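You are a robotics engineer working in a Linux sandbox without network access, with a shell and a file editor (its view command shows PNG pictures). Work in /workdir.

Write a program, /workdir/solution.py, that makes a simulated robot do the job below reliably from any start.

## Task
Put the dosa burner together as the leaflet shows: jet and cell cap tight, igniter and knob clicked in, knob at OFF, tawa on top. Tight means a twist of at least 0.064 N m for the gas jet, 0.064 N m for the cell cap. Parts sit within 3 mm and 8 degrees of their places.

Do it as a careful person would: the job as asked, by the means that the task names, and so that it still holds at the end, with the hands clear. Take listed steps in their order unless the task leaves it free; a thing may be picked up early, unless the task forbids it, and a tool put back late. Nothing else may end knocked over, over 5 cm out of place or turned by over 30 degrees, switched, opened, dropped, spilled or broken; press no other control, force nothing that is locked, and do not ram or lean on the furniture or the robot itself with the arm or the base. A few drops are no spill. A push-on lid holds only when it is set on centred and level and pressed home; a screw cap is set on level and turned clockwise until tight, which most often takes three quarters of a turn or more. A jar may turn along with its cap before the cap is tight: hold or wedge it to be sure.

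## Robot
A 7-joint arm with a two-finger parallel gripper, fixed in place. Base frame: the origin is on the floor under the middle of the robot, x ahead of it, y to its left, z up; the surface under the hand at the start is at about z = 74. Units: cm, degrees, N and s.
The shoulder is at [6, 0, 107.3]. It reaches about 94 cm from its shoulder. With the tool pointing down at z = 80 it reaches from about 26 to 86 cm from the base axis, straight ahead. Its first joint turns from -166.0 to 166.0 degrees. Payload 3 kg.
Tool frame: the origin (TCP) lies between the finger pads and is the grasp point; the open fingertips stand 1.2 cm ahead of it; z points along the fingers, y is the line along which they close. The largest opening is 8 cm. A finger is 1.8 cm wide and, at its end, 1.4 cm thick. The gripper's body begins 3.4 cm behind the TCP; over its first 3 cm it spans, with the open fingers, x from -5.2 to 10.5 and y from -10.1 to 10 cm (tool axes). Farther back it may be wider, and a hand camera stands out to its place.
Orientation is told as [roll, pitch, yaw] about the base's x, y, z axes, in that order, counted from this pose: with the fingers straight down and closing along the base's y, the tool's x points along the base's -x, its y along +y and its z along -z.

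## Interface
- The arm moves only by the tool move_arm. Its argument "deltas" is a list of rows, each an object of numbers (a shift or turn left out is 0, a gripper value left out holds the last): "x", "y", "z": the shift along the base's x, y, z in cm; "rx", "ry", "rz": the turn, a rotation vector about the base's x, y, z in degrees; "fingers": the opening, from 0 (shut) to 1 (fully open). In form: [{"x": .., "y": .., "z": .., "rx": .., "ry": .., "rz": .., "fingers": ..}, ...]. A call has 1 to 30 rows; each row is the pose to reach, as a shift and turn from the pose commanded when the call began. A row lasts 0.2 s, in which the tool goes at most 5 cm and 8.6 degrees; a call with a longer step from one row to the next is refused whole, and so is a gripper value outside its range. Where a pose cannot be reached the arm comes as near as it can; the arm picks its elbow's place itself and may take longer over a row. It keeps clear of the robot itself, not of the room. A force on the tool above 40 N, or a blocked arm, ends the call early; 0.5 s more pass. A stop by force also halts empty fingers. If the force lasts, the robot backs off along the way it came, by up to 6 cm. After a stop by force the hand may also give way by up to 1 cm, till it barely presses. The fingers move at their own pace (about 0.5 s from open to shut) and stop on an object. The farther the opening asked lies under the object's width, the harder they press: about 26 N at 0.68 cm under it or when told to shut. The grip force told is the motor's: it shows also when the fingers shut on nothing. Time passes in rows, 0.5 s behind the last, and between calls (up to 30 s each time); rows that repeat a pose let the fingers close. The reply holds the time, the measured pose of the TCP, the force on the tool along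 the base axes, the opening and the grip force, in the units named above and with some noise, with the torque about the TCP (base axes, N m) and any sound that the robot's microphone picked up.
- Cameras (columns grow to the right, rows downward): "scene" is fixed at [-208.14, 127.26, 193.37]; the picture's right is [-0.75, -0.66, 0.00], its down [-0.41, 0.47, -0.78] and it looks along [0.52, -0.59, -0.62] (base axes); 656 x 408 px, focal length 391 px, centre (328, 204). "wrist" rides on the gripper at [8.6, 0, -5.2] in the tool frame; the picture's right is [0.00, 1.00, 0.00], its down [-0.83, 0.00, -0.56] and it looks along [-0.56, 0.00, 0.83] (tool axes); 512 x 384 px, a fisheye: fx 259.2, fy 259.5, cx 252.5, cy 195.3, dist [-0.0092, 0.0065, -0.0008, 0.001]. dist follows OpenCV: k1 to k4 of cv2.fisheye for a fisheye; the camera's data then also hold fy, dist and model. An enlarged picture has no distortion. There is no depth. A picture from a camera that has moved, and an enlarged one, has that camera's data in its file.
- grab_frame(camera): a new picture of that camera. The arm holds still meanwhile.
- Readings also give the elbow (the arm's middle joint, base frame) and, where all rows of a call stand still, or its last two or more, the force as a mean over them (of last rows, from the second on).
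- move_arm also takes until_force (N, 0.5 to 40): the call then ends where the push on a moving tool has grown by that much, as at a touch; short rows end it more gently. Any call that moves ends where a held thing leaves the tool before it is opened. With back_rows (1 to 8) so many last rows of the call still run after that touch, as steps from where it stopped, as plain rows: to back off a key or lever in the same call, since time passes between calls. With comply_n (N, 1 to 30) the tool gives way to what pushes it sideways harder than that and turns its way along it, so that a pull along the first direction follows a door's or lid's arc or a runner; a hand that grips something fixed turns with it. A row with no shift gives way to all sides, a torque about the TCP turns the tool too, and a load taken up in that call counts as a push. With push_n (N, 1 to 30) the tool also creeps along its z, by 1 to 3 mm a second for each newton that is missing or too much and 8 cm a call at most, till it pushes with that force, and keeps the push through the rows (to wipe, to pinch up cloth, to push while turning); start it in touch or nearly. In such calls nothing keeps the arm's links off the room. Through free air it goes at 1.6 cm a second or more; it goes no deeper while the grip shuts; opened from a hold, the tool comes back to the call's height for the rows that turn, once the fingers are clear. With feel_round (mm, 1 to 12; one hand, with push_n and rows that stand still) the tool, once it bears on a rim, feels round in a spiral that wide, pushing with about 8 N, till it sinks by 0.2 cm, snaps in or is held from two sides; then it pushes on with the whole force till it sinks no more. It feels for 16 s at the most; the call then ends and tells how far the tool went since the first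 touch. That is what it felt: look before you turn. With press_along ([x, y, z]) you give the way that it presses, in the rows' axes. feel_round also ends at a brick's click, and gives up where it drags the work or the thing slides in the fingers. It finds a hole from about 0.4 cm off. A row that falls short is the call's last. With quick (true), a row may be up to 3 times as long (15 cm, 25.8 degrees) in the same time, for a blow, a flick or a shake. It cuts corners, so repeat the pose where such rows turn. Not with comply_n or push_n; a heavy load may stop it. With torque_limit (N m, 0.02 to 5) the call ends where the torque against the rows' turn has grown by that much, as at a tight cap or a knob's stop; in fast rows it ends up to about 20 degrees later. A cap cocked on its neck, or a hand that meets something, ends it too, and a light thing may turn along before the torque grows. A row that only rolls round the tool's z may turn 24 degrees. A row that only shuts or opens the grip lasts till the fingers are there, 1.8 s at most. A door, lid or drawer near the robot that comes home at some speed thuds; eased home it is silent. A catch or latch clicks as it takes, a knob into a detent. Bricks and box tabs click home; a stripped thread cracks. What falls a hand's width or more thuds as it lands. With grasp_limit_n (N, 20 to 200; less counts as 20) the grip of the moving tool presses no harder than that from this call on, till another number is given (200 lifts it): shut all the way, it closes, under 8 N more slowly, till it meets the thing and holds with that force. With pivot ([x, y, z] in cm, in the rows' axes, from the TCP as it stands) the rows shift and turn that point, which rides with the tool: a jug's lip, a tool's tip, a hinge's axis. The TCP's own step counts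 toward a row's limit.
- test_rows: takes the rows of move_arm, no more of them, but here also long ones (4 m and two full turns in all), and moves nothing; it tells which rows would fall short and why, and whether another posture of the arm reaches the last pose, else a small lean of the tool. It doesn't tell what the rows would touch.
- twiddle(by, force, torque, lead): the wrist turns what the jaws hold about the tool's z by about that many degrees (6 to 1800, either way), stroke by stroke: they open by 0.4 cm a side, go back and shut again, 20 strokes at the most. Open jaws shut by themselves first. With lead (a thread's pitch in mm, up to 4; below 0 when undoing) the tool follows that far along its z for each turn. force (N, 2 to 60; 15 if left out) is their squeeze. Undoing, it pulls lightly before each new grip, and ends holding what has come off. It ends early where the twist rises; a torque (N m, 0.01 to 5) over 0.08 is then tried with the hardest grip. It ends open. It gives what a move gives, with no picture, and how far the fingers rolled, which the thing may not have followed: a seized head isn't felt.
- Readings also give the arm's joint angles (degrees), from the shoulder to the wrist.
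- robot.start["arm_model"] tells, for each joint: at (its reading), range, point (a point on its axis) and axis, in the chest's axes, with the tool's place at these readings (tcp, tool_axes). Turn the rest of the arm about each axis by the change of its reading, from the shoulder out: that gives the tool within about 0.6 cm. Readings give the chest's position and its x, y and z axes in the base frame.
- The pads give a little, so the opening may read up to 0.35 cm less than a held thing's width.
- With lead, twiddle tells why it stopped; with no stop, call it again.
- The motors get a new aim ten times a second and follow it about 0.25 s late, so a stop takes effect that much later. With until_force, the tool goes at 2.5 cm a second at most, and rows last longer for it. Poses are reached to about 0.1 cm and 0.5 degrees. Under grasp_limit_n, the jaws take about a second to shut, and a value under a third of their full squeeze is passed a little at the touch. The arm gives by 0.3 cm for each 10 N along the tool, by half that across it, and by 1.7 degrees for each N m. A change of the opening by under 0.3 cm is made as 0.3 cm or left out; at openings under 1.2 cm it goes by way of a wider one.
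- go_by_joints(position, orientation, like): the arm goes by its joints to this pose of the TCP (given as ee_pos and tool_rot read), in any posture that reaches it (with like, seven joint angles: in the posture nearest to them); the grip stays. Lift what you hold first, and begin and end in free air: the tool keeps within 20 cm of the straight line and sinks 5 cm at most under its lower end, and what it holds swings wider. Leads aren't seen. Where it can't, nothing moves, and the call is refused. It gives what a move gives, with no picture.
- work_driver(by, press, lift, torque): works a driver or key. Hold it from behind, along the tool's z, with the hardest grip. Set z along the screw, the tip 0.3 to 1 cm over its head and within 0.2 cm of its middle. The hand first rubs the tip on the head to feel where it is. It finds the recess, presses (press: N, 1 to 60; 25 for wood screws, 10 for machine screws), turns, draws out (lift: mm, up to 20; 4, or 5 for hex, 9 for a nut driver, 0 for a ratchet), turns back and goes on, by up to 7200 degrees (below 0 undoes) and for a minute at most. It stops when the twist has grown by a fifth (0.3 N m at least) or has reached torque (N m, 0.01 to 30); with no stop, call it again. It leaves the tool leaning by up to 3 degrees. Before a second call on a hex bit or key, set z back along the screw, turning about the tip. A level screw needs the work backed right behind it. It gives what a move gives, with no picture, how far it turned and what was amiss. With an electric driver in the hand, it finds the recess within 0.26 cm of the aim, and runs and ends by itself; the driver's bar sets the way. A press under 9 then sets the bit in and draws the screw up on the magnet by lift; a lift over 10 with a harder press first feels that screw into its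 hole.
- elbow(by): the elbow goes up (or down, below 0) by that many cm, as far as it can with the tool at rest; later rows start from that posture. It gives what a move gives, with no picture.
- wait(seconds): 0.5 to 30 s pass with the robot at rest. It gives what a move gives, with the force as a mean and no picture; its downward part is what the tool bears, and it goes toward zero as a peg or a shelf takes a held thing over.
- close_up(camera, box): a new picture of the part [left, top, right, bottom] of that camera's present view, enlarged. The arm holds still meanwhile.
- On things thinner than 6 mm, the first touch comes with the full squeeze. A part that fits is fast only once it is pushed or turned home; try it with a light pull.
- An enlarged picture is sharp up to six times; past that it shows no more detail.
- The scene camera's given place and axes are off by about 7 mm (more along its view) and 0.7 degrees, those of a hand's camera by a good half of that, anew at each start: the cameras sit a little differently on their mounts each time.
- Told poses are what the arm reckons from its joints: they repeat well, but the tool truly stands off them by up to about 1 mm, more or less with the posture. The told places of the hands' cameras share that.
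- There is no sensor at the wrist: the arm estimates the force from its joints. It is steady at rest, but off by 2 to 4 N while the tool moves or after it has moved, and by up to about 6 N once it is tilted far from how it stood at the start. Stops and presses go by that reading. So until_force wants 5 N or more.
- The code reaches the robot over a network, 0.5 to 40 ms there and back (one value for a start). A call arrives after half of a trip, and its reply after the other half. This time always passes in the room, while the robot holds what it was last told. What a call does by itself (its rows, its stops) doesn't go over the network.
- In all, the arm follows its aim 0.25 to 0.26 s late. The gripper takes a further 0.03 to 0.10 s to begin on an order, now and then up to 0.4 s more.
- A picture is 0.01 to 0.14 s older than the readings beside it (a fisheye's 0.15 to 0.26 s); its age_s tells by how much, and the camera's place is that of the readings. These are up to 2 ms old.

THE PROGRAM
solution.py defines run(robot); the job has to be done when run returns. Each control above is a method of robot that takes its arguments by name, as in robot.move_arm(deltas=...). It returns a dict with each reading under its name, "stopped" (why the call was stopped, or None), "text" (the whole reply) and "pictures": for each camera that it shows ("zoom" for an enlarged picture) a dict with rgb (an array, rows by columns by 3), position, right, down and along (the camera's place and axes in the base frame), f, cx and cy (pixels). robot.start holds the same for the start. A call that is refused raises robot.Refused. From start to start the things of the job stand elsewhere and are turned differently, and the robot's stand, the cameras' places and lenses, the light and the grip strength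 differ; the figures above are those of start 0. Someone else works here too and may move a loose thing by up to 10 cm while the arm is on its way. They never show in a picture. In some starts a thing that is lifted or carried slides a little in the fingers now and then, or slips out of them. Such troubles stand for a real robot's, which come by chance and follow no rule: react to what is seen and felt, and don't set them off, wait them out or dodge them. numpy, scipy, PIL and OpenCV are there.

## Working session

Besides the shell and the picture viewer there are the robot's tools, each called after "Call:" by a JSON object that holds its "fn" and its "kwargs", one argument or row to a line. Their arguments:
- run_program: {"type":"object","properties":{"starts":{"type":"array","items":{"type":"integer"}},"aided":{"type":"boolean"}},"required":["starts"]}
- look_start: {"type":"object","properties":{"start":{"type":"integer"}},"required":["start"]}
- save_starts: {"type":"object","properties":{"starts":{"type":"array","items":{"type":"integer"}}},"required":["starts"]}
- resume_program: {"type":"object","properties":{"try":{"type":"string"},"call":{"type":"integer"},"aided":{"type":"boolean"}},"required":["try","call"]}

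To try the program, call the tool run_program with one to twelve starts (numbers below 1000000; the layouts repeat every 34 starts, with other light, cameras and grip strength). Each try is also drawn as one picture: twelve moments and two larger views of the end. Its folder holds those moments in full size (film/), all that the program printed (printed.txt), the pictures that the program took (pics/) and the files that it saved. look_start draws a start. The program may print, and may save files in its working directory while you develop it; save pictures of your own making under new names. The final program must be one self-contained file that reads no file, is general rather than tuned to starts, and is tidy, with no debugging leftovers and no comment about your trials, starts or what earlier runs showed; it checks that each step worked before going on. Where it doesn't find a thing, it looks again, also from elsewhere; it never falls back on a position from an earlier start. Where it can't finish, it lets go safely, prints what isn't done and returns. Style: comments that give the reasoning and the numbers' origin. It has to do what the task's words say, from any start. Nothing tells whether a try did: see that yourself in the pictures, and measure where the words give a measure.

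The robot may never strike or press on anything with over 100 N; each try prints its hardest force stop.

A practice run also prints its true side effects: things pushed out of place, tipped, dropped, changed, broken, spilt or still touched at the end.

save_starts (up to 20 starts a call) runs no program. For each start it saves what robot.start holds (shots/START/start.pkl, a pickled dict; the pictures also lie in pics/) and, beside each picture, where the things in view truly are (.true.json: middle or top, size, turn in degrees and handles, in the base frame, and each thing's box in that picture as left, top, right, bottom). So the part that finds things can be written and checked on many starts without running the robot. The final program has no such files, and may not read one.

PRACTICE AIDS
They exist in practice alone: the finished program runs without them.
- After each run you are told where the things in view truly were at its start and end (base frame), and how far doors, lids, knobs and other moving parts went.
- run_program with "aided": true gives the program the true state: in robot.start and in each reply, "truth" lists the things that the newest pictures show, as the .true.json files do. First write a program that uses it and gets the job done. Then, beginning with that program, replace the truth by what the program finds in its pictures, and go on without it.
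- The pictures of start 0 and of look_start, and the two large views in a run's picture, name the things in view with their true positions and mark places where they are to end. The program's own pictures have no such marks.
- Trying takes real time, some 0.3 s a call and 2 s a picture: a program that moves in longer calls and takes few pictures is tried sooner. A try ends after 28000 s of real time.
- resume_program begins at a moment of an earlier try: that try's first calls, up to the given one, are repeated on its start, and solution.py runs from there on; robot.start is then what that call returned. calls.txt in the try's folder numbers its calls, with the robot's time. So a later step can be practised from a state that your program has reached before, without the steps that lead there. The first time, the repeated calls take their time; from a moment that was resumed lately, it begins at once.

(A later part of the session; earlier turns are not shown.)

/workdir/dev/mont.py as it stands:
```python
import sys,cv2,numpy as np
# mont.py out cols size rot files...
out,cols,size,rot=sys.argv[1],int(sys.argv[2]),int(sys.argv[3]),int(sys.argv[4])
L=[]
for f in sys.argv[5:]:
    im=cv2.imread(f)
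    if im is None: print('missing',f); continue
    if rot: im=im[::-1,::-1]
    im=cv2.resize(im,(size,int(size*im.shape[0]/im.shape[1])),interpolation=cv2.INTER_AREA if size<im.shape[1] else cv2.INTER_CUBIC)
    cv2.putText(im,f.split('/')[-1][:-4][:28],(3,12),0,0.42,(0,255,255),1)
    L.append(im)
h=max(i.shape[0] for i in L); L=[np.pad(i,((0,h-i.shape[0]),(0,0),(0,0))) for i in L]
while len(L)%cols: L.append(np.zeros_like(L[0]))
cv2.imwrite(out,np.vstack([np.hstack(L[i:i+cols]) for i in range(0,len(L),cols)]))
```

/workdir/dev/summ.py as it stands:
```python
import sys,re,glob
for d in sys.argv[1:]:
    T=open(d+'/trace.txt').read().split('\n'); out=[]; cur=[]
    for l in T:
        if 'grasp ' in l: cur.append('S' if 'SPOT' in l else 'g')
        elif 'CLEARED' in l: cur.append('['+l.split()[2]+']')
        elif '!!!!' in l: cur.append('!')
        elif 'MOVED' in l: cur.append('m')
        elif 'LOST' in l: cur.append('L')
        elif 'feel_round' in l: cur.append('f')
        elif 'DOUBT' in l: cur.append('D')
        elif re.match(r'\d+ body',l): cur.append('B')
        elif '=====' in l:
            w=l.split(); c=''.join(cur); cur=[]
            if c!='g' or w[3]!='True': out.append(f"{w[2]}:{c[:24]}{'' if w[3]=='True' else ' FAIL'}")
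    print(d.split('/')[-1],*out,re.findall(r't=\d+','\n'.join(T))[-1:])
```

Call:
{"fn": "run_program", "kwargs": {
  "starts": [207,208,146,147,148,149,150,151,152,153],
  "aided": true
}}

```text
start 207: the program ran to its end; ended at 1347 s after 946 calls; force stops 0; side effects: none; picture: runs/054_start207/film.png
truly, at the start (base frame, cm): steel burner body middle [44.3, 41.5, 78.7], turned -47.0 degrees; drip pan middle [13.4, 62.1, 75.7], turned -45.0 degrees; burner cup middle [33.0, 59.2, 76.3], turned -45.0 degrees; flame ring middle [24.4, 55.1, 75.8], turned -122.0 degrees; burner top middle [18.4, 49.0, 75.7], turned -68.0 degrees; round pan stand middle [27.5, 75.2, 78.0], turned -45.0 degrees; igniter cell middle [67.6, 12.9, 77.5], turned -47.0 degrees; black iron tawa middle [66.2, 24.7, 77.4], turned -137.0 degrees; gas jet middle [27.9, 61.1, 75.7], turned -45.0 degrees; spark igniter middle [37.4, 65.0, 75.6], turned 98.0 degrees; gas knob middle [61.7, 8.3, 76.2], turned -47.0 degrees; cell cap middle [50.9, 21.2, 75.9], turned -47.0 degrees
truly, at the end (base frame, cm): steel burner body middle [44.4, 41.5, 78.7], turned -47.0 degrees; drip pan middle [45.5, 42.5, 81.9], turned -46.0 degrees; burner cup middle [45.5, 42.5, 83.1], turned -99.0 degrees; flame ring middle [45.5, 42.5, 84.6], turned -160.0 degrees; burner top middle [45.5, 42.5, 85.5], turned 72.0 degrees; round pan stand middle [8.1, 62.0, 77.9], turned -44.0 degrees; black iron tawa middle [66.2, 24.7, 77.4], turned -137.0 degrees; spark igniter middle [48.6, 45.4, 83.0], turned 76.0 degrees; gas knob middle [41.5, 28.8, 82.7], turned -46.0 degrees; cell cap middle [31.6, 39.2, 82.1], turned 78.0 degrees; parts board middle [65.8, 24.3, 75.1], turned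 -47.0 degrees
open []

start 208: the program ran to its end; ended at 1507 s after 1003 calls; force stops 0; side effects: none; picture: runs/054_start208/film.png
truly, at the start (base frame, cm): steel burner body middle [37.4, 42.6, 78.7], turned -48.0 degrees; drip pan middle [5.9, 62.8, 75.7], turned -44.0 degrees; burner cup middle [25.6, 60.3, 76.3], turned -44.0 degrees; flame ring middle [19.7, 54.1, 75.8], turned -44.0 degrees; burner top middle [12.1, 50.9, 75.7], turned -107.0 degrees; round pan stand middle [19.7, 76.1, 78.0], turned -44.0 degrees; igniter cell middle [63.7, 12.2, 77.5], turned -49.0 degrees; black iron tawa middle [62.9, 24.0, 77.4], turned -139.0 degrees; gas jet middle [20.4, 62.1, 75.7], turned -44.0 degrees; spark igniter middle [29.2, 68.5, 75.6], turned -109.0 degrees; gas knob middle [57.5, 7.9, 76.2], turned -49.0 degrees; cell cap middle [47.3, 21.2, 75.9], turned -49.0 degrees
truly, at the end (base frame, cm): steel burner body middle [37.5, 42.4, 78.7], turned -48.0 degrees; drip pan middle [38.5, 43.3, 81.9], turned -47.0 degrees; burner cup middle [38.5, 43.4, 83.1], turned -84.0 degrees; flame ring middle [38.4, 43.4, 84.6], turned 23.0 degrees; burner top middle [38.4, 43.4, 85.5], turned -158.0 degrees; round pan stand middle [19.7, 76.1, 78.0], turned -44.0 degrees; black iron tawa middle [62.9, 23.9, 77.4], turned -139.0 degrees; gas knob middle [34.2, 29.8, 82.7], turned -47.0 degrees; cell cap middle [24.6, 40.4, 82.1], turned -79.0 degrees
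open []

start 146: the program ran to its end; ended at 1358 s after 909 calls; force stops 0; side effects: none; picture: runs/054_start146/film.png
truly, at the start (base frame, cm): steel burner body middle [52.6, 42.3, 78.7], turned -45.0 degrees; drip pan middle [18.7, 64.9, 75.7], turned -148.0 degrees; burner cup middle [39.4, 58.8, 76.3], turned -50.0 degrees; flame ring middle [32.8, 53.2, 75.8], turned -50.0 degrees; burner top middle [23.8, 50.6, 75.7], turned -144.0 degrees; round pan stand middle [35.3, 75.2, 78.0], turned -50.0 degrees; igniter cell middle [75.0, 12.7, 77.5], turned -51.0 degrees; black iron tawa middle [74.6, 24.5, 77.4], turned -141.0 degrees; gas jet middle [30.5, 59.0, 75.7], turned 124.0 degrees; spark igniter middle [49.2, 67.9, 75.6], turned 95.0 degrees; gas knob middle [68.7, 8.5, 76.2], turned -51.0 degrees; cell cap middle [59.0, 22.2, 75.9], turned -51.0 degrees
truly, at the end (base frame, cm): steel burner body middle [53.5, 41.5, 78.7], turned -49.0 degrees; drip pan middle [54.6, 42.4, 81.9], turned -49.0 degrees; burner cup middle [54.6, 42.4, 83.1], turned -38.0 degrees; flame ring middle [54.6, 42.4, 84.6], turned 8.0 degrees; burner top middle [54.6, 42.5, 85.5], turned 147.0 degrees; round pan stand middle [35.3, 75.2, 78.0], turned -50.0 degrees; black iron tawa middle [74.6, 24.5, 77.4], turned -141.0 degrees; spark igniter middle [28.9, 51.8, 75.6], turned -176.0 degrees; gas knob middle [50.1, 28.9, 82.7], turned -48.0 degrees; cell cap middle [40.5, 39.7, 82.1], turned -130.0 degrees; parts board middle [74.1, 24.1, 75.1], turned -51.0 degrees
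open ['igniter']

start 147: the program ran to its end; ended at 1049 s after 659 calls; force stops 0; side effects: none; picture: runs/054_start147/film.png
truly, at the start (base frame, cm): steel burner body middle [47.2, 42.9, 78.7], turned -46.0 degrees; drip pan middle [14.3, 58.1, 75.7], turned -40.0 degrees; burner cup middle [34.6, 57.2, 76.3], turned -44.0 degrees; flame ring middle [28.6, 51.0, 75.8], turned -44.0 degrees; burner top middle [23.3, 45.0, 75.7], turned -44.0 degrees; round pan stand middle [28.7, 73.1, 78.0], turned -44.0 degrees; igniter cell middle [71.1, 14.8, 77.5], turned -45.0 degrees; black iron tawa middle [69.4, 26.5, 77.4], turned -135.0 degrees; gas jet middle [29.4, 59.0, 75.7], turned -44.0 degrees; spark igniter middle [40.8, 64.0, 77.0], turned -44.0 degrees; cell cap middle [54.1, 22.6, 75.9], turned -45.0 degrees; parts board middle [26.0, 63.0, 75.1], turned -44.0 degrees
truly, at the end (base frame, cm): steel burner body middle [47.2, 42.9, 78.7], turned -46.0 degrees; drip pan middle [48.3, 43.9, 81.9], turned -46.0 degrees; burner cup middle [48.3, 43.9, 83.1], turned -112.0 degrees; flame ring middle [48.3, 43.9, 84.6], turned 23.0 degrees; burner top middle [48.4, 44.0, 85.5], turned -14.0 degrees; round pan stand middle [28.7, 73.1, 78.0], turned -44.0 degrees; black iron tawa middle [69.4, 26.5, 77.4], turned -135.0 degrees; gas knob middle [44.5, 30.1, 82.7], turned -46.0 degrees; cell cap middle [34.4, 40.4, 82.1], turned -90.0 degrees; parts board middle [69.0, 26.1, 75.1], turned -45.0 degrees
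open []

start 148: the program ran to its end; ended at 1348 s after 995 calls; force stops 1, the hardest at 40 N; side effects: none; picture: runs/054_start148/film.png
truly, at the start (base frame, cm): steel burner body middle [54.0, 31.8, 78.7], turned -45.0 degrees; drip pan middle [20.6, 48.2, 75.7], turned -43.0 degrees; burner cup middle [40.3, 45.8, 76.3], turned -43.0 degrees; flame ring middle [34.4, 39.5, 75.8], turned -43.0 degrees; burner top middle [26.2, 34.0, 75.7], turned 161.0 degrees; round pan stand middle [36.3, 63.1, 78.0], turned 50.0 degrees; igniter cell middle [79.3, -0.9, 77.5], turned -40.0 degrees; black iron tawa middle [76.6, 10.6, 77.4], turned -130.0 degrees; gas jet middle [30.4, 44.0, 75.7], turned -143.0 degrees; spark igniter middle [46.5, 55.4, 75.6], turned 60.0 degrees; gas knob middle [73.9, -6.2, 76.2], turned -40.0 degrees; cell cap middle [61.7, 5.5, 75.9], turned -40.0 degrees
truly, at the end (base frame, cm): steel burner body middle [53.9, 31.7, 78.7], turned -44.0 degrees; drip pan middle [55.0, 32.7, 81.9], turned -45.0 degrees; burner cup middle [54.9, 32.7, 83.1], turned -117.0 degrees; flame ring middle [54.9, 32.8, 84.6], turned 9.0 degrees; burner top middle [54.9, 32.8, 85.5], turned -39.0 degrees; round pan stand middle [22.9, 55.6, 78.0], turned 35.0 degrees; black iron tawa middle [78.7, 17.7, 77.4], turned -130.0 degrees; gas knob middle [51.4, 18.9, 82.7], turned -44.0 degrees; cell cap middle [41.1, 29.0, 82.1], turned -2.0 degrees; parts board middle [76.3, 10.2, 75.1], turned -40.0 degrees
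open []

start 149: the program ran to its end; ended at 1975 s after 1256 calls; force stops 0; side effects: none; picture: runs/054_start149/film.png
truly, at the start (base frame, cm): steel burner body middle [55.9, 39.6, 78.7], turned -47.0 degrees; drip pan middle [20.4, 55.4, 75.7], turned -43.0 degrees; burner cup middle [40.2, 53.1, 76.3], turned -43.0 degrees; flame ring middle [34.3, 46.8, 75.8], turned -43.0 degrees; burner top middle [28.9, 37.9, 75.7], turned 74.0 degrees; round pan stand middle [34.7, 67.6, 78.0], turned 142.0 degrees; igniter cell middle [77.4, 5.2, 77.5], turned -51.0 degrees; black iron tawa middle [77.0, 17.1, 77.4], turned -141.0 degrees; gas jet middle [29.3, 50.4, 75.7], turned 139.0 degrees; spark igniter middle [49.2, 58.5, 75.6], turned 79.0 degrees; gas knob middle [71.1, 1.1, 76.2], turned -51.0 degrees; cell cap middle [61.4, 14.8, 75.9], turned -51.0 degrees
truly, at the end (base frame, cm): steel burner body middle [55.9, 39.6, 78.7], turned -47.0 degrees; drip pan middle [57.0, 40.5, 81.9], turned -47.0 degrees; burner cup middle [57.0, 40.6, 83.1], turned -105.0 degrees; flame ring middle [57.0, 40.6, 84.6], turned -1.0 degrees; burner top middle [57.0, 40.6, 85.5], turned 68.0 degrees; round pan stand middle [34.7, 67.6, 78.0], turned 142.0 degrees; black iron tawa middle [77.0, 17.1, 77.4], turned -141.0 degrees; gas jet middle [53.5, 44.8, 82.2], turned -110.0 degrees; gas knob middle [52.8, 26.9, 82.7], turned -47.0 degrees; cell cap middle [43.0, 37.5, 82.1], turned 22.0 degrees; parts board middle [76.6, 16.7, 75.1], turned -51.0 degrees
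open ['jet']

start 150: the program ran to its end; ended at 1158 s after 819 calls; force stops 0; side effects: none; picture: runs/054_start150/film.png
truly, at the start (base frame, cm): steel burner body middle [50.9, 41.7, 78.7], turned -46.0 degrees; drip pan middle [14.8, 60.2, 75.7], turned -5.0 degrees; burner cup middle [38.1, 56.4, 76.3], turned -48.0 degrees; flame ring middle [31.7, 50.7, 75.8], turned -48.0 degrees; burner top middle [25.9, 45.2, 75.7], turned -48.0 degrees; round pan stand middle [30.8, 75.4, 78.0], turned -140.0 degrees; igniter cell middle [71.8, 8.6, 77.5], turned -48.0 degrees; black iron tawa middle [70.8, 20.4, 77.4], turned -138.0 degrees; gas jet middle [33.8, 62.8, 75.7], turned -49.0 degrees; spark igniter middle [41.4, 64.0, 75.6], turned -20.0 degrees; gas knob middle [65.8, 4.1, 76.2], turned -48.0 degrees; cell cap middle [55.3, 17.3, 75.9], turned -48.0 degrees; parts board middle [30.0, 62.9, 75.1], turned -48.0 degrees
truly, at the end (base frame, cm): steel burner body middle [50.8, 41.6, 78.7], turned -46.0 degrees; drip pan middle [51.8, 42.5, 81.9], turned -46.0 degrees; burner cup middle [51.8, 42.6, 83.1], turned 18.0 degrees; flame ring middle [51.8, 42.6, 84.6], turned 18.0 degrees; burner top middle [51.9, 42.6, 85.5], turned 22.0 degrees; round pan stand middle [30.8, 75.4, 78.0], turned -140.0 degrees; black iron tawa middle [70.8, 20.4, 77.4], turned -138.0 degrees; spark igniter middle [54.9, 45.5, 83.0], turned -61.0 degrees; gas knob middle [47.9, 28.8, 82.7], turned -47.0 degrees; cell cap middle [37.9, 39.2, 82.1], turned 17.0 degrees; parts board middle [70.4, 20.0, 75.1], turned -48.0 degrees
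open []

start 151: the program ran to its end; ended at 1256 s after 815 calls; force stops 0; side effects: none; picture: runs/054_start151/film.png
truly, at the start (base frame, cm): steel burner body middle [53.3, 41.8, 78.7], turned -44.0 degrees; drip pan middle [19.5, 64.5, 75.7], turned -50.0 degrees; burner cup middle [38.7, 59.7, 76.3], turned -50.0 degrees; flame ring middle [32.1, 54.2, 75.8], turned -50.0 degrees; burner top middle [26.2, 48.9, 75.7], turned -50.0 degrees; round pan stand middle [34.7, 76.1, 78.0], turned -50.0 degrees; black iron tawa middle [75.4, 24.3, 77.4], turned -132.0 degrees; gas jet middle [33.8, 62.1, 75.7], turned -50.0 degrees; spark igniter middle [47.3, 70.0, 75.6], turned -180.0 degrees; parts board middle [30.9, 66.4, 75.1], turned -50.0 degrees
truly, at the end (base frame, cm): steel burner body middle [53.3, 41.7, 78.7], turned -44.0 degrees; drip pan middle [54.3, 42.7, 81.9], turned -43.0 degrees; burner cup middle [54.3, 42.6, 83.1], turned -94.0 degrees; flame ring middle [54.3, 42.6, 84.6], turned -101.0 degrees; burner top middle [54.3, 42.7, 85.5], turned -168.0 degrees; round pan stand middle [34.7, 76.1, 78.0], turned -50.0 degrees; black iron tawa middle [75.4, 24.3, 77.4], turned -132.0 degrees; gas knob middle [51.0, 28.8, 82.7], turned -43.0 degrees; cell cap middle [40.6, 38.8, 82.1], turned -139.0 degrees; parts board middle [75.0, 23.8, 75.1], turned -42.0 degrees
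open []

start 152: the program ran to its end; ended at 1559 s after 973 calls; force stops 0; side effects: none; picture: runs/054_start152/film.png
truly, at the start (base frame, cm): steel burner body middle [60.4, 44.5, 78.7], turned -44.0 degrees; drip pan middle [23.2, 62.6, 75.7], turned 25.0 degrees; burner cup middle [48.8, 59.1, 76.3], turned -45.0 degrees; flame ring middle [42.7, 53.0, 75.8], turned -45.0 degrees; burner top middle [34.6, 48.3, 75.7], turned 117.0 degrees; round pan stand middle [43.3, 75.1, 78.0], turned -45.0 degrees; igniter cell middle [84.1, 11.4, 77.5], turned -44.0 degrees; black iron tawa middle [82.3, 23.2, 77.4], turned -134.0 degrees; gas jet middle [43.6, 61.0, 75.7], turned -45.0 degrees; gas knob middle [78.4, 6.6, 76.2], turned -44.0 degrees; cell cap middle [67.1, 19.1, 75.9], turned -44.0 degrees
truly, at the end (base frame, cm): steel burner body middle [60.3, 44.5, 78.7], turned -44.0 degrees; drip pan middle [61.3, 45.5, 81.9], turned -45.0 degrees; burner cup middle [61.4, 45.5, 83.1], turned 20.0 degrees; flame ring middle [61.4, 45.5, 84.6], turned 31.0 degrees; burner top middle [61.4, 45.4, 85.5], turned 147.0 degrees; round pan stand middle [43.3, 75.1, 78.0], turned -45.0 degrees; black iron tawa middle [82.3, 23.2, 77.4], turned -134.0 degrees; gas knob middle [57.8, 31.7, 82.7], turned -45.0 degrees; cell cap middle [47.6, 41.8, 82.1], turned 21.0 degrees; parts board middle [81.9, 22.7, 75.1], turned -44.0 degrees
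open []

start 153: the program ran to its end; ended at 1223 s after 850 calls; force stops 0; side effects: none; picture: runs/054_start153/film.png
truly, at the start (base frame, cm): steel burner body middle [58.4, 41.1, 78.7], turned -47.0 degrees; drip pan middle [21.3, 57.4, 75.7], turned -58.0 degrees; burner cup middle [45.7, 55.9, 76.3], turned -43.0 degrees; flame ring middle [39.8, 49.6, 75.8], turned -43.0 degrees; burner top middle [32.1, 40.9, 75.7], turned 105.0 degrees; round pan stand middle [39.6, 71.6, 78.0], turned -43.0 degrees; black iron tawa middle [80.0, 20.0, 77.4], turned -138.0 degrees; gas jet middle [34.7, 52.8, 75.7], turned 111.0 degrees; spark igniter middle [56.0, 62.7, 75.6], turned 118.0 degrees; parts board middle [37.0, 61.5, 75.1], turned -43.0 degrees
truly, at the end (base frame, cm): steel burner body middle [58.4, 41.1, 78.7], turned -47.0 degrees; drip pan middle [59.4, 42.0, 81.9], turned -46.0 degrees; burner cup middle [59.4, 42.0, 83.1], turned -112.0 degrees; flame ring middle [59.5, 42.0, 84.6], turned 23.0 degrees; burner top middle [59.5, 42.1, 85.5], turned 102.0 degrees; round pan stand middle [39.6, 71.6, 78.0], turned -43.0 degrees; black iron tawa middle [80.0, 20.0, 77.4], turned -138.0 degrees; gas knob middle [55.4, 28.4, 82.7], turned -48.0 degrees; cell cap middle [45.5, 38.8, 82.1], turned 127.0 degrees; parts board middle [79.5, 19.7, 75.1], turned -48.0 degrees
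open []
```

```bash
cd /workdir; python3 dev/summ.py runs/054_*; grep -h survey runs/054_*/trace.txt | cut -c1-4 | tr '\n' ' '; echo; sed -n '/===== pan/,/===== cup/p' runs/054_start146/trace.txt | grep -v -E "test_rows|go_by" | cut -c1-170 | head -50; grep -n "stops so far" runs/054_start148/log.txt | head -1 | cut -c1-500
```

```text
054_start146 jet:Bg!Lg pan:gfBg cup:S!L!!!!!!!!SggB top:g!Lg cell:g!L[igniter]Sg!gff cap:g!Lg knob:g!Lgf ['t=1352']
054_start147 jet:Bg!Lg pan:gfBg igniter:g!Lg top:g!Lg cell:g!Lg cap:g!Lg knob:g!Lgf ['t=1044']
054_start148 jet:Bg!Lg igniter:[stand]S!LSgf cup:gf ring:g!Lg top:g!LSg! cell:g!L!L[tawa][knob]Sg!gf cap:g!Lg knob:gf ['t=1342']
054_start149 pan:Bg!LLLLLLLLLLLLLLLLLLLLL igniter:S!LSg top:g!Lgfff!gfff!gfff!g cell:g!Lg cap:g!LLLg knob:g!LLLSgf ['t=1969']
054_start150 jet:Bg!Lg igniter:S!L[cup]Sg top:g!LLLg cell:g!LSg!gf cap:g!Lg knob:g!Lgf ['t=1153']
054_start151 jet:Bg!Lg igniter:S!LSgf top:g!Lg cell:g!LLLg cap:g!LSSg knob:g!LLLLLSgf ['t=1250']
054_start152 jet:Bg!Lg igniter:S!LLLLLLLLLLLLLLLLLLLLLL top:g!Lg cell:g!Lg cap:g!Lg knob:g!Lgf ['t=1554']
054_start153 jet:Bg!Lg igniter:S!LS!LSg!g!g!gf top:g!Lg cell:g!Lg cap:g!LSg knob:g!Lgf ['t=1218']
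054_start207 jet:Bg!Lg pan:gfg igniter:[stand]S!LSg top:g!LSSSg cell:g!Lg cap:g!LSSg knob:g!Lgf ['t=1341']
054_start208 jet:Bg!LS!S!SSg igniter:S!LSgf top:g!Lg cell:g!LSgf cap:g!LLLg knob:g!LSSSgf ['t=1501']
48 s 57 s 48 s 55 s 48 s 48 s 46 s 64 s 48 s 64 s 
195 ===== pan True t=369
202 exam igniter [-21.75  15.36  -5.6 ] tilt 89.9 yaw 137.1 m 0.68 w 7.3 T [-20.6  14.2  -6.5] 90 -133 twist 2 cpu 1 
      grasp 1.1 (75, 180) askew [ 6.  0. 23.] twist 11 lean 15 open 3.3 cost 1.0 room 0.84 sunk 0.02 SPOT cpu 3
211 look2 igniter [ 0.06 -0.   -0.01] m 0.52
213   lower True tips -5.96 twist 11 lean 15
221 DROP igniter 8 21 [-16.3    9.66   5.2 ] tilt 90.1 yaw 110.9
      222 move_arm {} [46.8, 50.93, 87.44] [0.9, 0.4, -0.5] thud 
223 !!!! igniter: the arm stopped on its way: the held thing left the tool (injected)
224 LOST igniter [-10.81   2.59   5.18]
228 spots igniter 0.23[-15.5  11.2  -6.7]90 0.21[ 0.1 -2.   0.3]0 0.15[ 3.   8.2 -0. ]0 0.14[2.2 8.2 0. ]0 T [-14.5   9.1  -7.5] 90 11 cpu 4
      widebody 0.22 n 62
236 exam igniter [-14.83  10.78  -6.6 ] tilt 90.2 yaw 100.6 m 0.66 w 7.2 T [-14.5   9.1  -7.5] 90 11 twist 2 cpu 1 
      widebody 0.19 n 76
245 exam igniter [-14.81  10.76  -6.55] tilt 90.2 yaw 100.6 m 0.62 w 6.6 T [-14.5   9.1  -7.5] 90 11 twist 2 cpu 1 
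245 !!!! igniter: the hand cannot get at it
      widebody 0.18 n 77
255 exam igniter [-14.81  10.79  -6.59] tilt 90.2 yaw 100.6 m 0.63 w 6.7 T [-14.5   9.1  -7.5] 90 11 twist 2 cpu 1 
255 !!!! igniter: the hand cannot get at it
      widebody 0.21 n 71
265 exam igniter [-14.85  10.79  -6.6 ] tilt 90.3 yaw 100.6 m 0.63 w 6.8 T [-14.5   9.1  -7.5] 90 11 twist 2 cpu 1 
265 !!!! igniter: the hand cannot get at it
      widebody 0.20 n 71
275 exam igniter [-14.82  10.74  -6.54] tilt 90.2 yaw 100.5 m 0.63 w 6.7 T [-14.5   9.1  -7.5] 90 11 twist 2 cpu 1 
275 !!!! igniter: the hand cannot get at it
      widebody 0.23 n 79
285 exam igniter [-14.83  10.79  -6.6 ] tilt 90.3 yaw 100.6 m 0.62 w 6.6 T [-14.5   9.1  -7.5] 90 11 twist 2 cpu 1 
285 !!!! igniter: the hand cannot get at it
      widebody 0.21 n 71
295 exam igniter [-14.83  10.8   -6.61] tilt 90.5 yaw 100.7 m 0.64 w 6.9 T [-14.5   9.1  -7.5] 90 11 twist 2 cpu 1 
295 !!!! igniter: the hand cannot get at it
      widebody 0.22 n 74
305 exam igniter [-14.82  10.81  -6.62] tilt 90.5 yaw 100.6 m 0.62 w 6.6 T [-14.5   9.1  -7.5] 90 11 twist 2 cpu 1 
305 !!!! igniter: the hand cannot get at it
      widebody 0.19 n 74
315 exam igniter [-14.83  10.79  -6.59] tilt 90.8 yaw 100.6 m 0.61 w 6.5 T [-14.5   9.1  -7.5] 90 11 twist 3 cpu 1 
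315 !!!! igniter: the hand cannot get at it
      widebody 0.21 n 71
325 exam igniter [-14.84  10.79  -6.6 ] tilt 90.2 yaw 100.6 m 0.64 w 6.9 T [-14.5   9.1  -7.5] 90 11 twist 2 cpu 1 
      grasp 3.3 (-30, 180) askew [0. 0. 0.] twist 92 lean 30 open 4.1 cost 2.2 room 0.09 sunk 0.24 SPOT cpu 4
336 look2 igniter [ 0.07 -0.   -0.  ] m 0.46
347   lower True [ -0.51 -10.69   0.57] tilt 89.9 yaw 108.4 twist 113 lean 0
      widebody 0.17 n 63
358 exam cup [-20.89   1.05  -6.3 ] tilt 0.2 yaw 44.8 m 0.55 w 8.7 T [-21.    1.   -6.2] 0 -5 twist 2 cpu 3 
      grasp 5.7 (0, 0) askew [0. 0. 0.] twist 39 lean 0 open 7.1 cost 0.0 room 1.15 sunk 0.00 seat cpu 0
361 look2 cup [-0.02 -0.01 -0.05] m 0.49
372 inhand cup  [ 0.06  0.03 -0.  ] [-0.05 -0.08 -0.  ] m 0.44 w 5.67
      body  [0.07 0.  ] 0.25 n 288
376   lower True [0.58 0.09 0.6 ] tilt 0.3 yaw -15.0 twist -2 lean 0
      body  [0.03 0.04] 0.27 n 296
387 exam cup [1.22 0.17 0.51] tilt 0.1 yaw 44.8 m 0.62 w 9.6 T [1.1 0.2 0.5] 0 -61 twist 3 cpu 3 SEATED
528:528 move_arm 3 {'fingers': 0.62}  => time: 756.9 | ee_pos: [54.96, 32.78, 86.63] | tool_rot: [-0.1, -0.8, 32.7] | contact_force: [-2.9, -1.3, 2.7] | mean force: [-3.13, -2.17, 9.92] | width: 5.09 | stops so far: 1, the hardest at 40 N | stopped in row 1: the force on the tool passed its limit at 40 N (the readings are from after the stop); the commanded pose is now the measured one [28.7, 23.6, 5.1, 119.5, -3.6, 36.2, 3.6]
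```

```bash
cd /workdir && sed -n '1,/===== pan/p' runs/054_start149/trace.txt | grep -v -E "test_rows|go_by|LOST" | cut -c1-170 | head -44
```

```text
34 body True (array([56.94, 40.57, 81.25]), -47.3) [-0.06  0.55 -0.03  0.4   0.2   0.41] [ 0.08 -0.07]
48 exam igniter [-19.38   7.81  -5.62] tilt 89.6 yaw 125.9 m 0.69 w 7.2 T [-18.4   6.5  -6.2] 90 126 twist 2 cpu 1 
      holder igniter [-21.38   5.25  -6.25]
55 exam top [-17.05 -22.49  -6.23] tilt 0.2 yaw 47.3 m 0.68 w 7.0 T [-17.  -22.4  -6.2] 0 121 twist 4 cpu 1 
55 survey stand[-35.   2.] tawa[31.  5.] pan[-35. -17.] cup[-21.  -4.] knob[ 39. -16.] cap[ 22. -14.] ring[-20. -12.] jet[-26. -14.] igniter[-19.   8.] cell[40. -9.] top[
62 exam jet [-25.95 -13.64  -6.27] tilt 0.2 yaw 47.4 m 0.54 w 5.8 T [-26.  -13.7  -6.2] 0 -174 twist 3 cpu 1 
      grasp 1.5 (0, 0) askew [0. 0. 0.] twist -78 lean 0 open 2.9 cost 0.0 room 0.80 sunk 0.00 seat cpu 0
65 look2 jet [-0.01 -0.02  0.  ] m 0.52
74 DROP jet 7 19 [-21.71 -11.45   3.74] tilt 0.0 yaw 55.7
      75 move_arm {} [41.79, 45.95, 86.39] [-0.3, 0.1, 2.1] thud 
76 !!!! jet: the arm stopped on its way: the held thing left the tool (injected)
81 spots jet 0.13[-22.  -10.7  -6.3]0 0.07[-22.2 -13.2  -6.3]0 0.00[-35.2   4.5  -6.2]0 0.00[-33.9  14.8  -7.3]0 T [-21.3 -11.1  -4.5] 0 -166 cpu 2
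88 exam jet [-21.29 -11.24  -4.51] tilt 1.2 yaw 47.6 m 0.57 w 6.4 T [-21.3 -11.1  -4.5] 0 -166 twist -42 cpu 7 
95 exam jet [-21.17 -14.62  -5.09] tilt 1.6 yaw 47.2 m 0.31 w 3.0 T [-21.3 -11.1  -4.5] 0 -166 twist -42 cpu 7 
98 spots jet 0.00[-44.1  11.5  -6.5]90 0.00[-38.3  14.2  -7.2]0 0.00[ 3.9 21.2 -7.3]0 0.00[-46.9  14.9  -7.3]0 T [-21.3 -11.1  -4.5] 0 -166 cpu 2
101 spots jet 0.15[-21.8 -11.   -4.7]180 0.10[-22.4 -11.7  -5.5]90 0.00[46.1 -7.  -7.2]0 0.00[-18.1  17.8  -7.2]0 T [-21.3 -11.1  -4.5] 0 -166 cpu 2
108 exam jet [-21.35 -11.13  -4.59] tilt 2.1 yaw 47.2 m 0.52 w 5.7 T [-21.3 -11.1  -4.5] 0 -166 twist -42 cpu 7 
111 spots jet 0.03[ -2.3 -18.7  -6.5]90 0.02[  0.5 -19.1  -6.5]90 0.01[6.6 1.2 0.8]90 0.01[6.7 0.3 0.8]90 T [-21.3 -11.1  -4.5] 0 -166 cpu 2
114 spots jet 0.07[11.5 15.1 -6.5]90 0.02[-52.2 -22.3  -6.5]90 0.01[-46.1 -23.5  -6.5]90 0.01[ 3.8 11.6  0.8]90 T [-21.3 -11.1  -4.5] 0 -166 cpu 3
121 exam jet [11.49 15.13 -6.54] tilt 89.9 yaw -56.7 m 0.00 w 0.0 T [-21.3 -11.1  -4.5] 0 -166 twist 2 cpu 3 
124 spots jet 0.13[-21.2 -10.1  -5.5]90 0.10[-22.  -10.5  -4.7]180 0.08[-21.8 -11.3  -4.7]180 0.00[-16.9   1.2  -6.3]0 T [-21.3 -11.1  -4.5] 0 -166 cpu 2
127 spots jet 0.08[-17.4 -12.5  -5.4]90 0.05[-18.  -10.6  -4.7]180 0.00[ -3.1 -23.5  -7.2]0 0.00[-30.3  18.8  -7.2]0 T [-21.3 -11.1  -4.5] 0 -166 cpu 2
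134 exam jet [-18.57 -10.15  -4.12] tilt 114.8 yaw 62.6 m 0.42 w 3.3 T [-21.3 -11.1  -4.5] 0 -166 twist -42 cpu 7 
141 spots jet 0.19[10.7 13.5 -6.5]90 0.11[ 4.4 11.3  0.8]90 0.04[ -6.7 -13.4   0.8]90 0.00[30.3 11.  -6.2]0 T [-21.3 -11.1  -4.5] 0 -166 cpu 3
148 exam jet [ 7.14 13.44 -5.08] tilt 76.4 yaw -178.7 m 0.27 w 2.1 T [-21.3 -11.1  -4.5] 0 -166 twist -45 cpu 3 
155 exam jet [ 7.77 11.4   0.72] tilt 88.7 yaw 0.3 m 0.18 w 1.4  twist 2 cpu 3 
158 spots jet 0.13[-22.9 -11.4  -6.3]0 0.12[-22.5 -11.1  -4.7]180 0.05[43.6 -7.  -6.5]90 0.00[-21.7 -11.   -6.2]0 T [-21.3 -11.1  -4.5] 0 -166 cpu 3
161 spots jet 0.03[-49.2 -24.4  -6.5]90 0.02[-45.5 -22.   -6.5]90 0.02[-49.9 -24.9  -6.5]90 0.01[-8.   7.   0.8]90 T [-21.3 -11.1  -4.5] 0 -166 cpu 1
164 spots jet 0.11[ 4.8 15.  -6.5]90 0.04[40.3 -9.4 -5.5]90 0.02[ 8.1 10.3 -0. ]0 0.00[53.4 21.7 -7.2]0  cpu 3
171 exam jet [ 7.67 14.46 -6.33] tilt 87.3 yaw 1.3 m 0.25 w 1.8  twist 2 cpu 3 
174 spots jet 0.02[ -6.2 -22.1  -6.5]90 0.01[16.1 16.8 -5.7]180 0.01[ -0.6 -13.    0.8]90 0.00[ 42.4 -10.2  -6.2]0  cpu 1
177 spots jet 0.00[28.1 15.5 -5.5]90 0.00[-2.6 -2.9  0.8]90 0.00[34.7 12.4 -6.2]0 0.00[41.5 -6.9 -6.3]0  cpu 2
180 spots jet 0.04[ 2.  17.1 -6.5]90 0.02[ 43.6 -22.7  -5.7]180 0.01[ 8.9 11.5  0.8]90 0.00[7.3 9.6 0.8]90  cpu 1
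183 spots jet 0.13[-21.9 -10.7  -6.3]0 0.09[-22.  -13.7  -5.5]90 0.08[-20.3  -9.9  -5.5]90 0.00[-34.7   4.5  -6.3]0 T [-21.3 -11.1  -4.5] 0 -166 cpu 2
190 exam jet [-21.31 -11.22  -4.54] tilt 0.4 yaw 47.1 m 0.63 w 7.1 T [-21.3 -11.1  -4.5] 0 -166 twist -89 cpu 7 
197 exam jet [-20.99 -15.19  -4.38] tilt 87.2 yaw -118.1 m 0.37 w 3.2 T [-21.3 -11.1  -4.5] 0 -166 twist 3 cpu 8 
200 spots jet 0.06[-21.5 -10.9  -4.7]180 0.00[-44.6  10.9  -6.5]90 0.00[-38.1  14.5  -7.2]0 0.00[ 4.3 21.5 -7.2]0 T [-21.3 -11.1  -4.5] 0 -166 cpu 3
207 exam jet [-21.32 -11.14  -4.62] tilt 1.7 yaw 47.5 m 0.52 w 5.7 T [-21.3 -11.1  -4.5] 0 -166 twist 3 cpu 7 
211 spots jet 0.15[-21.8 -11.1  -4.7]180 0.02[-21.2 -13.1  -4.7]180 0.00[46.1 -7.  -7.2]0 0.00[-18.4  17.7  -7.2]0 T [-21.3 -11.1  -4.5] 0 -166 cpu 3
214 spots jet 0.04[  6.7 -17.1  -6.5]90 0.04[  1.9 -18.8  -6.5]90 0.03[-14.2 -21.6  -6.5]90 0.00[7.7 4.1 0.8]90 T [-21.3 -11.1  -4.5] 0 -166 cpu 2
217 spots jet 0.06[11.6 15.1 -6.5]90 0.02[24.8 21.4 -6.5]90 0.02[ 3.6 11.3  0.7]90 0.01[10.5  0.4  0.8]90 T [-21.3 -11.1  -4.5] 0 -166 cpu 3
224 exam jet [11.66 15.15 -6.48] tilt 90.0 yaw -56.9 m 0.00 w 0.0 T [-21.3 -11.1  -4.5] 0 -166 twist 2 cpu 4 
227 spots jet 0.11[-21.8 -11.3  -4.7]180 0.11[-21.2 -10.9  -4.7]180 0.06[24.6 -2.9 -5.5]90 0.00[-16.7   0.5  -6.3]0 T [-21.3 -11.1  -4.5] 0 -166 cpu 3
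234 exam jet [26.17 -3.48 -4.92] tilt 119.0 yaw 61.4 m 0.03 w 0.2 T [-21.3 -11.1  -4.5] 0 -166 twist 3 cpu 5 
```

```bash
cd /workdir && grep -n -E "body|pan" runs/054_start146/trace.txt | grep -v widebody | head -24 | cut -c1-200; sed -n 336,343p runs/054_start146/log.txt | cut -c1-300; python3 dev/mont.py dev/m.png 3 520 0 runs/054_start146/d228_over_all.jpg runs/054_start146/d245_exam_igniter.jpg runs/054_start146/d336_look2_igniter.jpg
```

```text
1:34 body True (array([53.69, 43.31, 81.25]), -45.1) [-0.05  0.06 -0.17  0.03 -0.2  -0.17] [ 0.   -0.08]
4:48 survey tawa[29.  8.] stand[-36.  10.] pan[-40.  -9.] cap[ 19. -11.] top[-26. -16.] ring[-22.  -8.] cup[-21.   1.] jet[-27.  -5.] knob[ 35. -14.] igniter[-22.  15.] cell[37. -7.] MISSING set() boa
25:129 exam pan [-40.    -9.42  -6.22] tilt 0.3 yaw -104.0 m 0.37 w 6.7 T [-40.   -9.5  -6.2] 0 -103 twist 3 cpu 26 
27:132 look2 pan [ 0.01 -0.    0.03] m 0.28
28:144 inhand pan  [-0.01 -0.01  0.02] [ 0.04 -0.53 -0.09] m 0.19 w 5.63
31:162 exam pan [0.39 0.03 0.44] tilt 3.8 yaw 7.7 m 0.32 w 5.8 T [ 0.3  0.  -0. ] 4 7 twist 2 cpu 2 SEATED
32:166 body True (array([53.58, 43.31, 81.25]), -44.8) [-0.05  0.06 -0.17  0.03 -0.2  -0.17] [ 0.   -0.08]
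34:169 look2 pan [-0.05 -0.02  0.03] m 0.26
35:180 inhand pan  [-0.01 -0.02 -0.15] [-0.16  0.03 -0.25] m 0.18 w 5.56
37:195 exam pan [ 0.05  0.02 -0.02] tilt 0.2 yaw -0.8 m 0.28 w 4.8 T [ 0. -0. -0.] 0 -0 twist 3 cpu 26 SEATED
38:195 ===== pan True t=369
84:      body  [0.07 0.  ] 0.25 n 288
86:      body  [0.03 0.04] 0.27 n 296
91:      body  [ 0.1  -0.07] 0.26 n 298
93:      body  [0.07 0.03] 0.24 n 292
95:418 body True (array([54.3 , 42.72, 81.25]), -47.4) [-0.05  0.06 -0.17  0.03 -0.2  -0.17] [ 0.   -0.08]
101:      body  [0.33 0.14] 0.59 n 336
157:      body  [0. 0.] 0.00 n 4
160:      body  [-0.26  0.06] 0.71 n 102
179:      body  [0. 0.] 0.14 n 31
195:      body  [ 0.  -0.3] 0.45 n 98
198:      body  [0. 0.] 0.14 n 18
203:      body  [0. 0.] 0.17 n 17
336 close_up   {'camera': 'wrist', 'box': [196, 224, 307, 336]} =>  
337 move_arm 2 {'x': -0.04, 'z': -0.78, 'rx': -0.24, 'ry': -0.2, 'rz': -0.13}  => time: 572.0 | ee_pos: [50.0, 59.83, 77.46] | tool_rot: [-0.1, 29.7, 145.8] | contact_force: [1.2, -0.1, 1.6] | width: 4.09 [49.6, 62.2, 15.3, 67.9, -50.3, 63.0, -59.9]
338 move_arm 4 {'z': -1.65} {'until_force': 6.0} => time: 573.3 | ee_pos: [49.99, 59.82, 75.86] | tool_rot: [-0.2, 29.8, 145.7] | contact_force: [1.5, 0.6, 1.4] | width: 4.09 [50.0, 64.1, 14.9, 66.8, -50.6, 62.2, -59.4]
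339 wait   {'seconds': 0.5} => time: 574.3 | ee_pos: [49.95, 59.84, 75.83] | tool_rot: [-0.1, 29.7, 145.8] | contact_force: [1.3, 0.8, 0.7] | mean force: [1.3, 0.77, 0.72] | width: 4.09 [50.0, 64.1, 14.9, 66.7, -50.6, 62.2, -59.4]
340 move_arm 3 {'x': 0.02, 'z': -0.02, 'rx': -0.24, 'ry': -0.2, 'rz': -0.13}  => time: 575.5 | ee_pos: [49.98, 59.83, 75.73] | tool_rot: [-0.1, 30.2, 145.8] | contact_force: [0.5, -1.2, 0.9] | mean force: [0.6, -1.1, 0.88] | width: 4.09 [50.3, 64.4, 14.7, 66.4, -50.8, 62.5, -59.3]
341 move_arm 3 {'fingers': 0.0}  => time: 576.8 | ee_pos: [49.98, 59.84, 75.76] | tool_rot: [-0.1, 30.2, 145.3] | contact_force: [1.0, -0.7, 0.8] | mean force: [1.01, -0.72, 0.9] | width: 3.28 [50.4, 64.5, 14.7, 66.1, -50.6, 62.9, -59.1]
342 wait   {'seconds': 0.5} => time: 577.8 | ee_pos: [49.98, 59.84, 75.76] | tool_rot: [-0.1, 30.2, 145.3] | contact_force: [0.9, -0.8, 0.7] | mean force: [0.95, -0.7, 0.68] | width: 3.28 [50.4, 64.5, 14.7, 66.1, -50.6, 62.9, -59.1]
343 move_arm 4 {'z': 2.0}  => time: 579.1 | ee_pos: [50.0, 59.83, 77.73] | tool_rot: [0.0, 30.2, 145.3] | contact_force: [1.5, -0.7, 0.2] | width: 3.28 [50.0, 62.1, 15.0, 67.6, -50.1, 63.7, -59.6]
```

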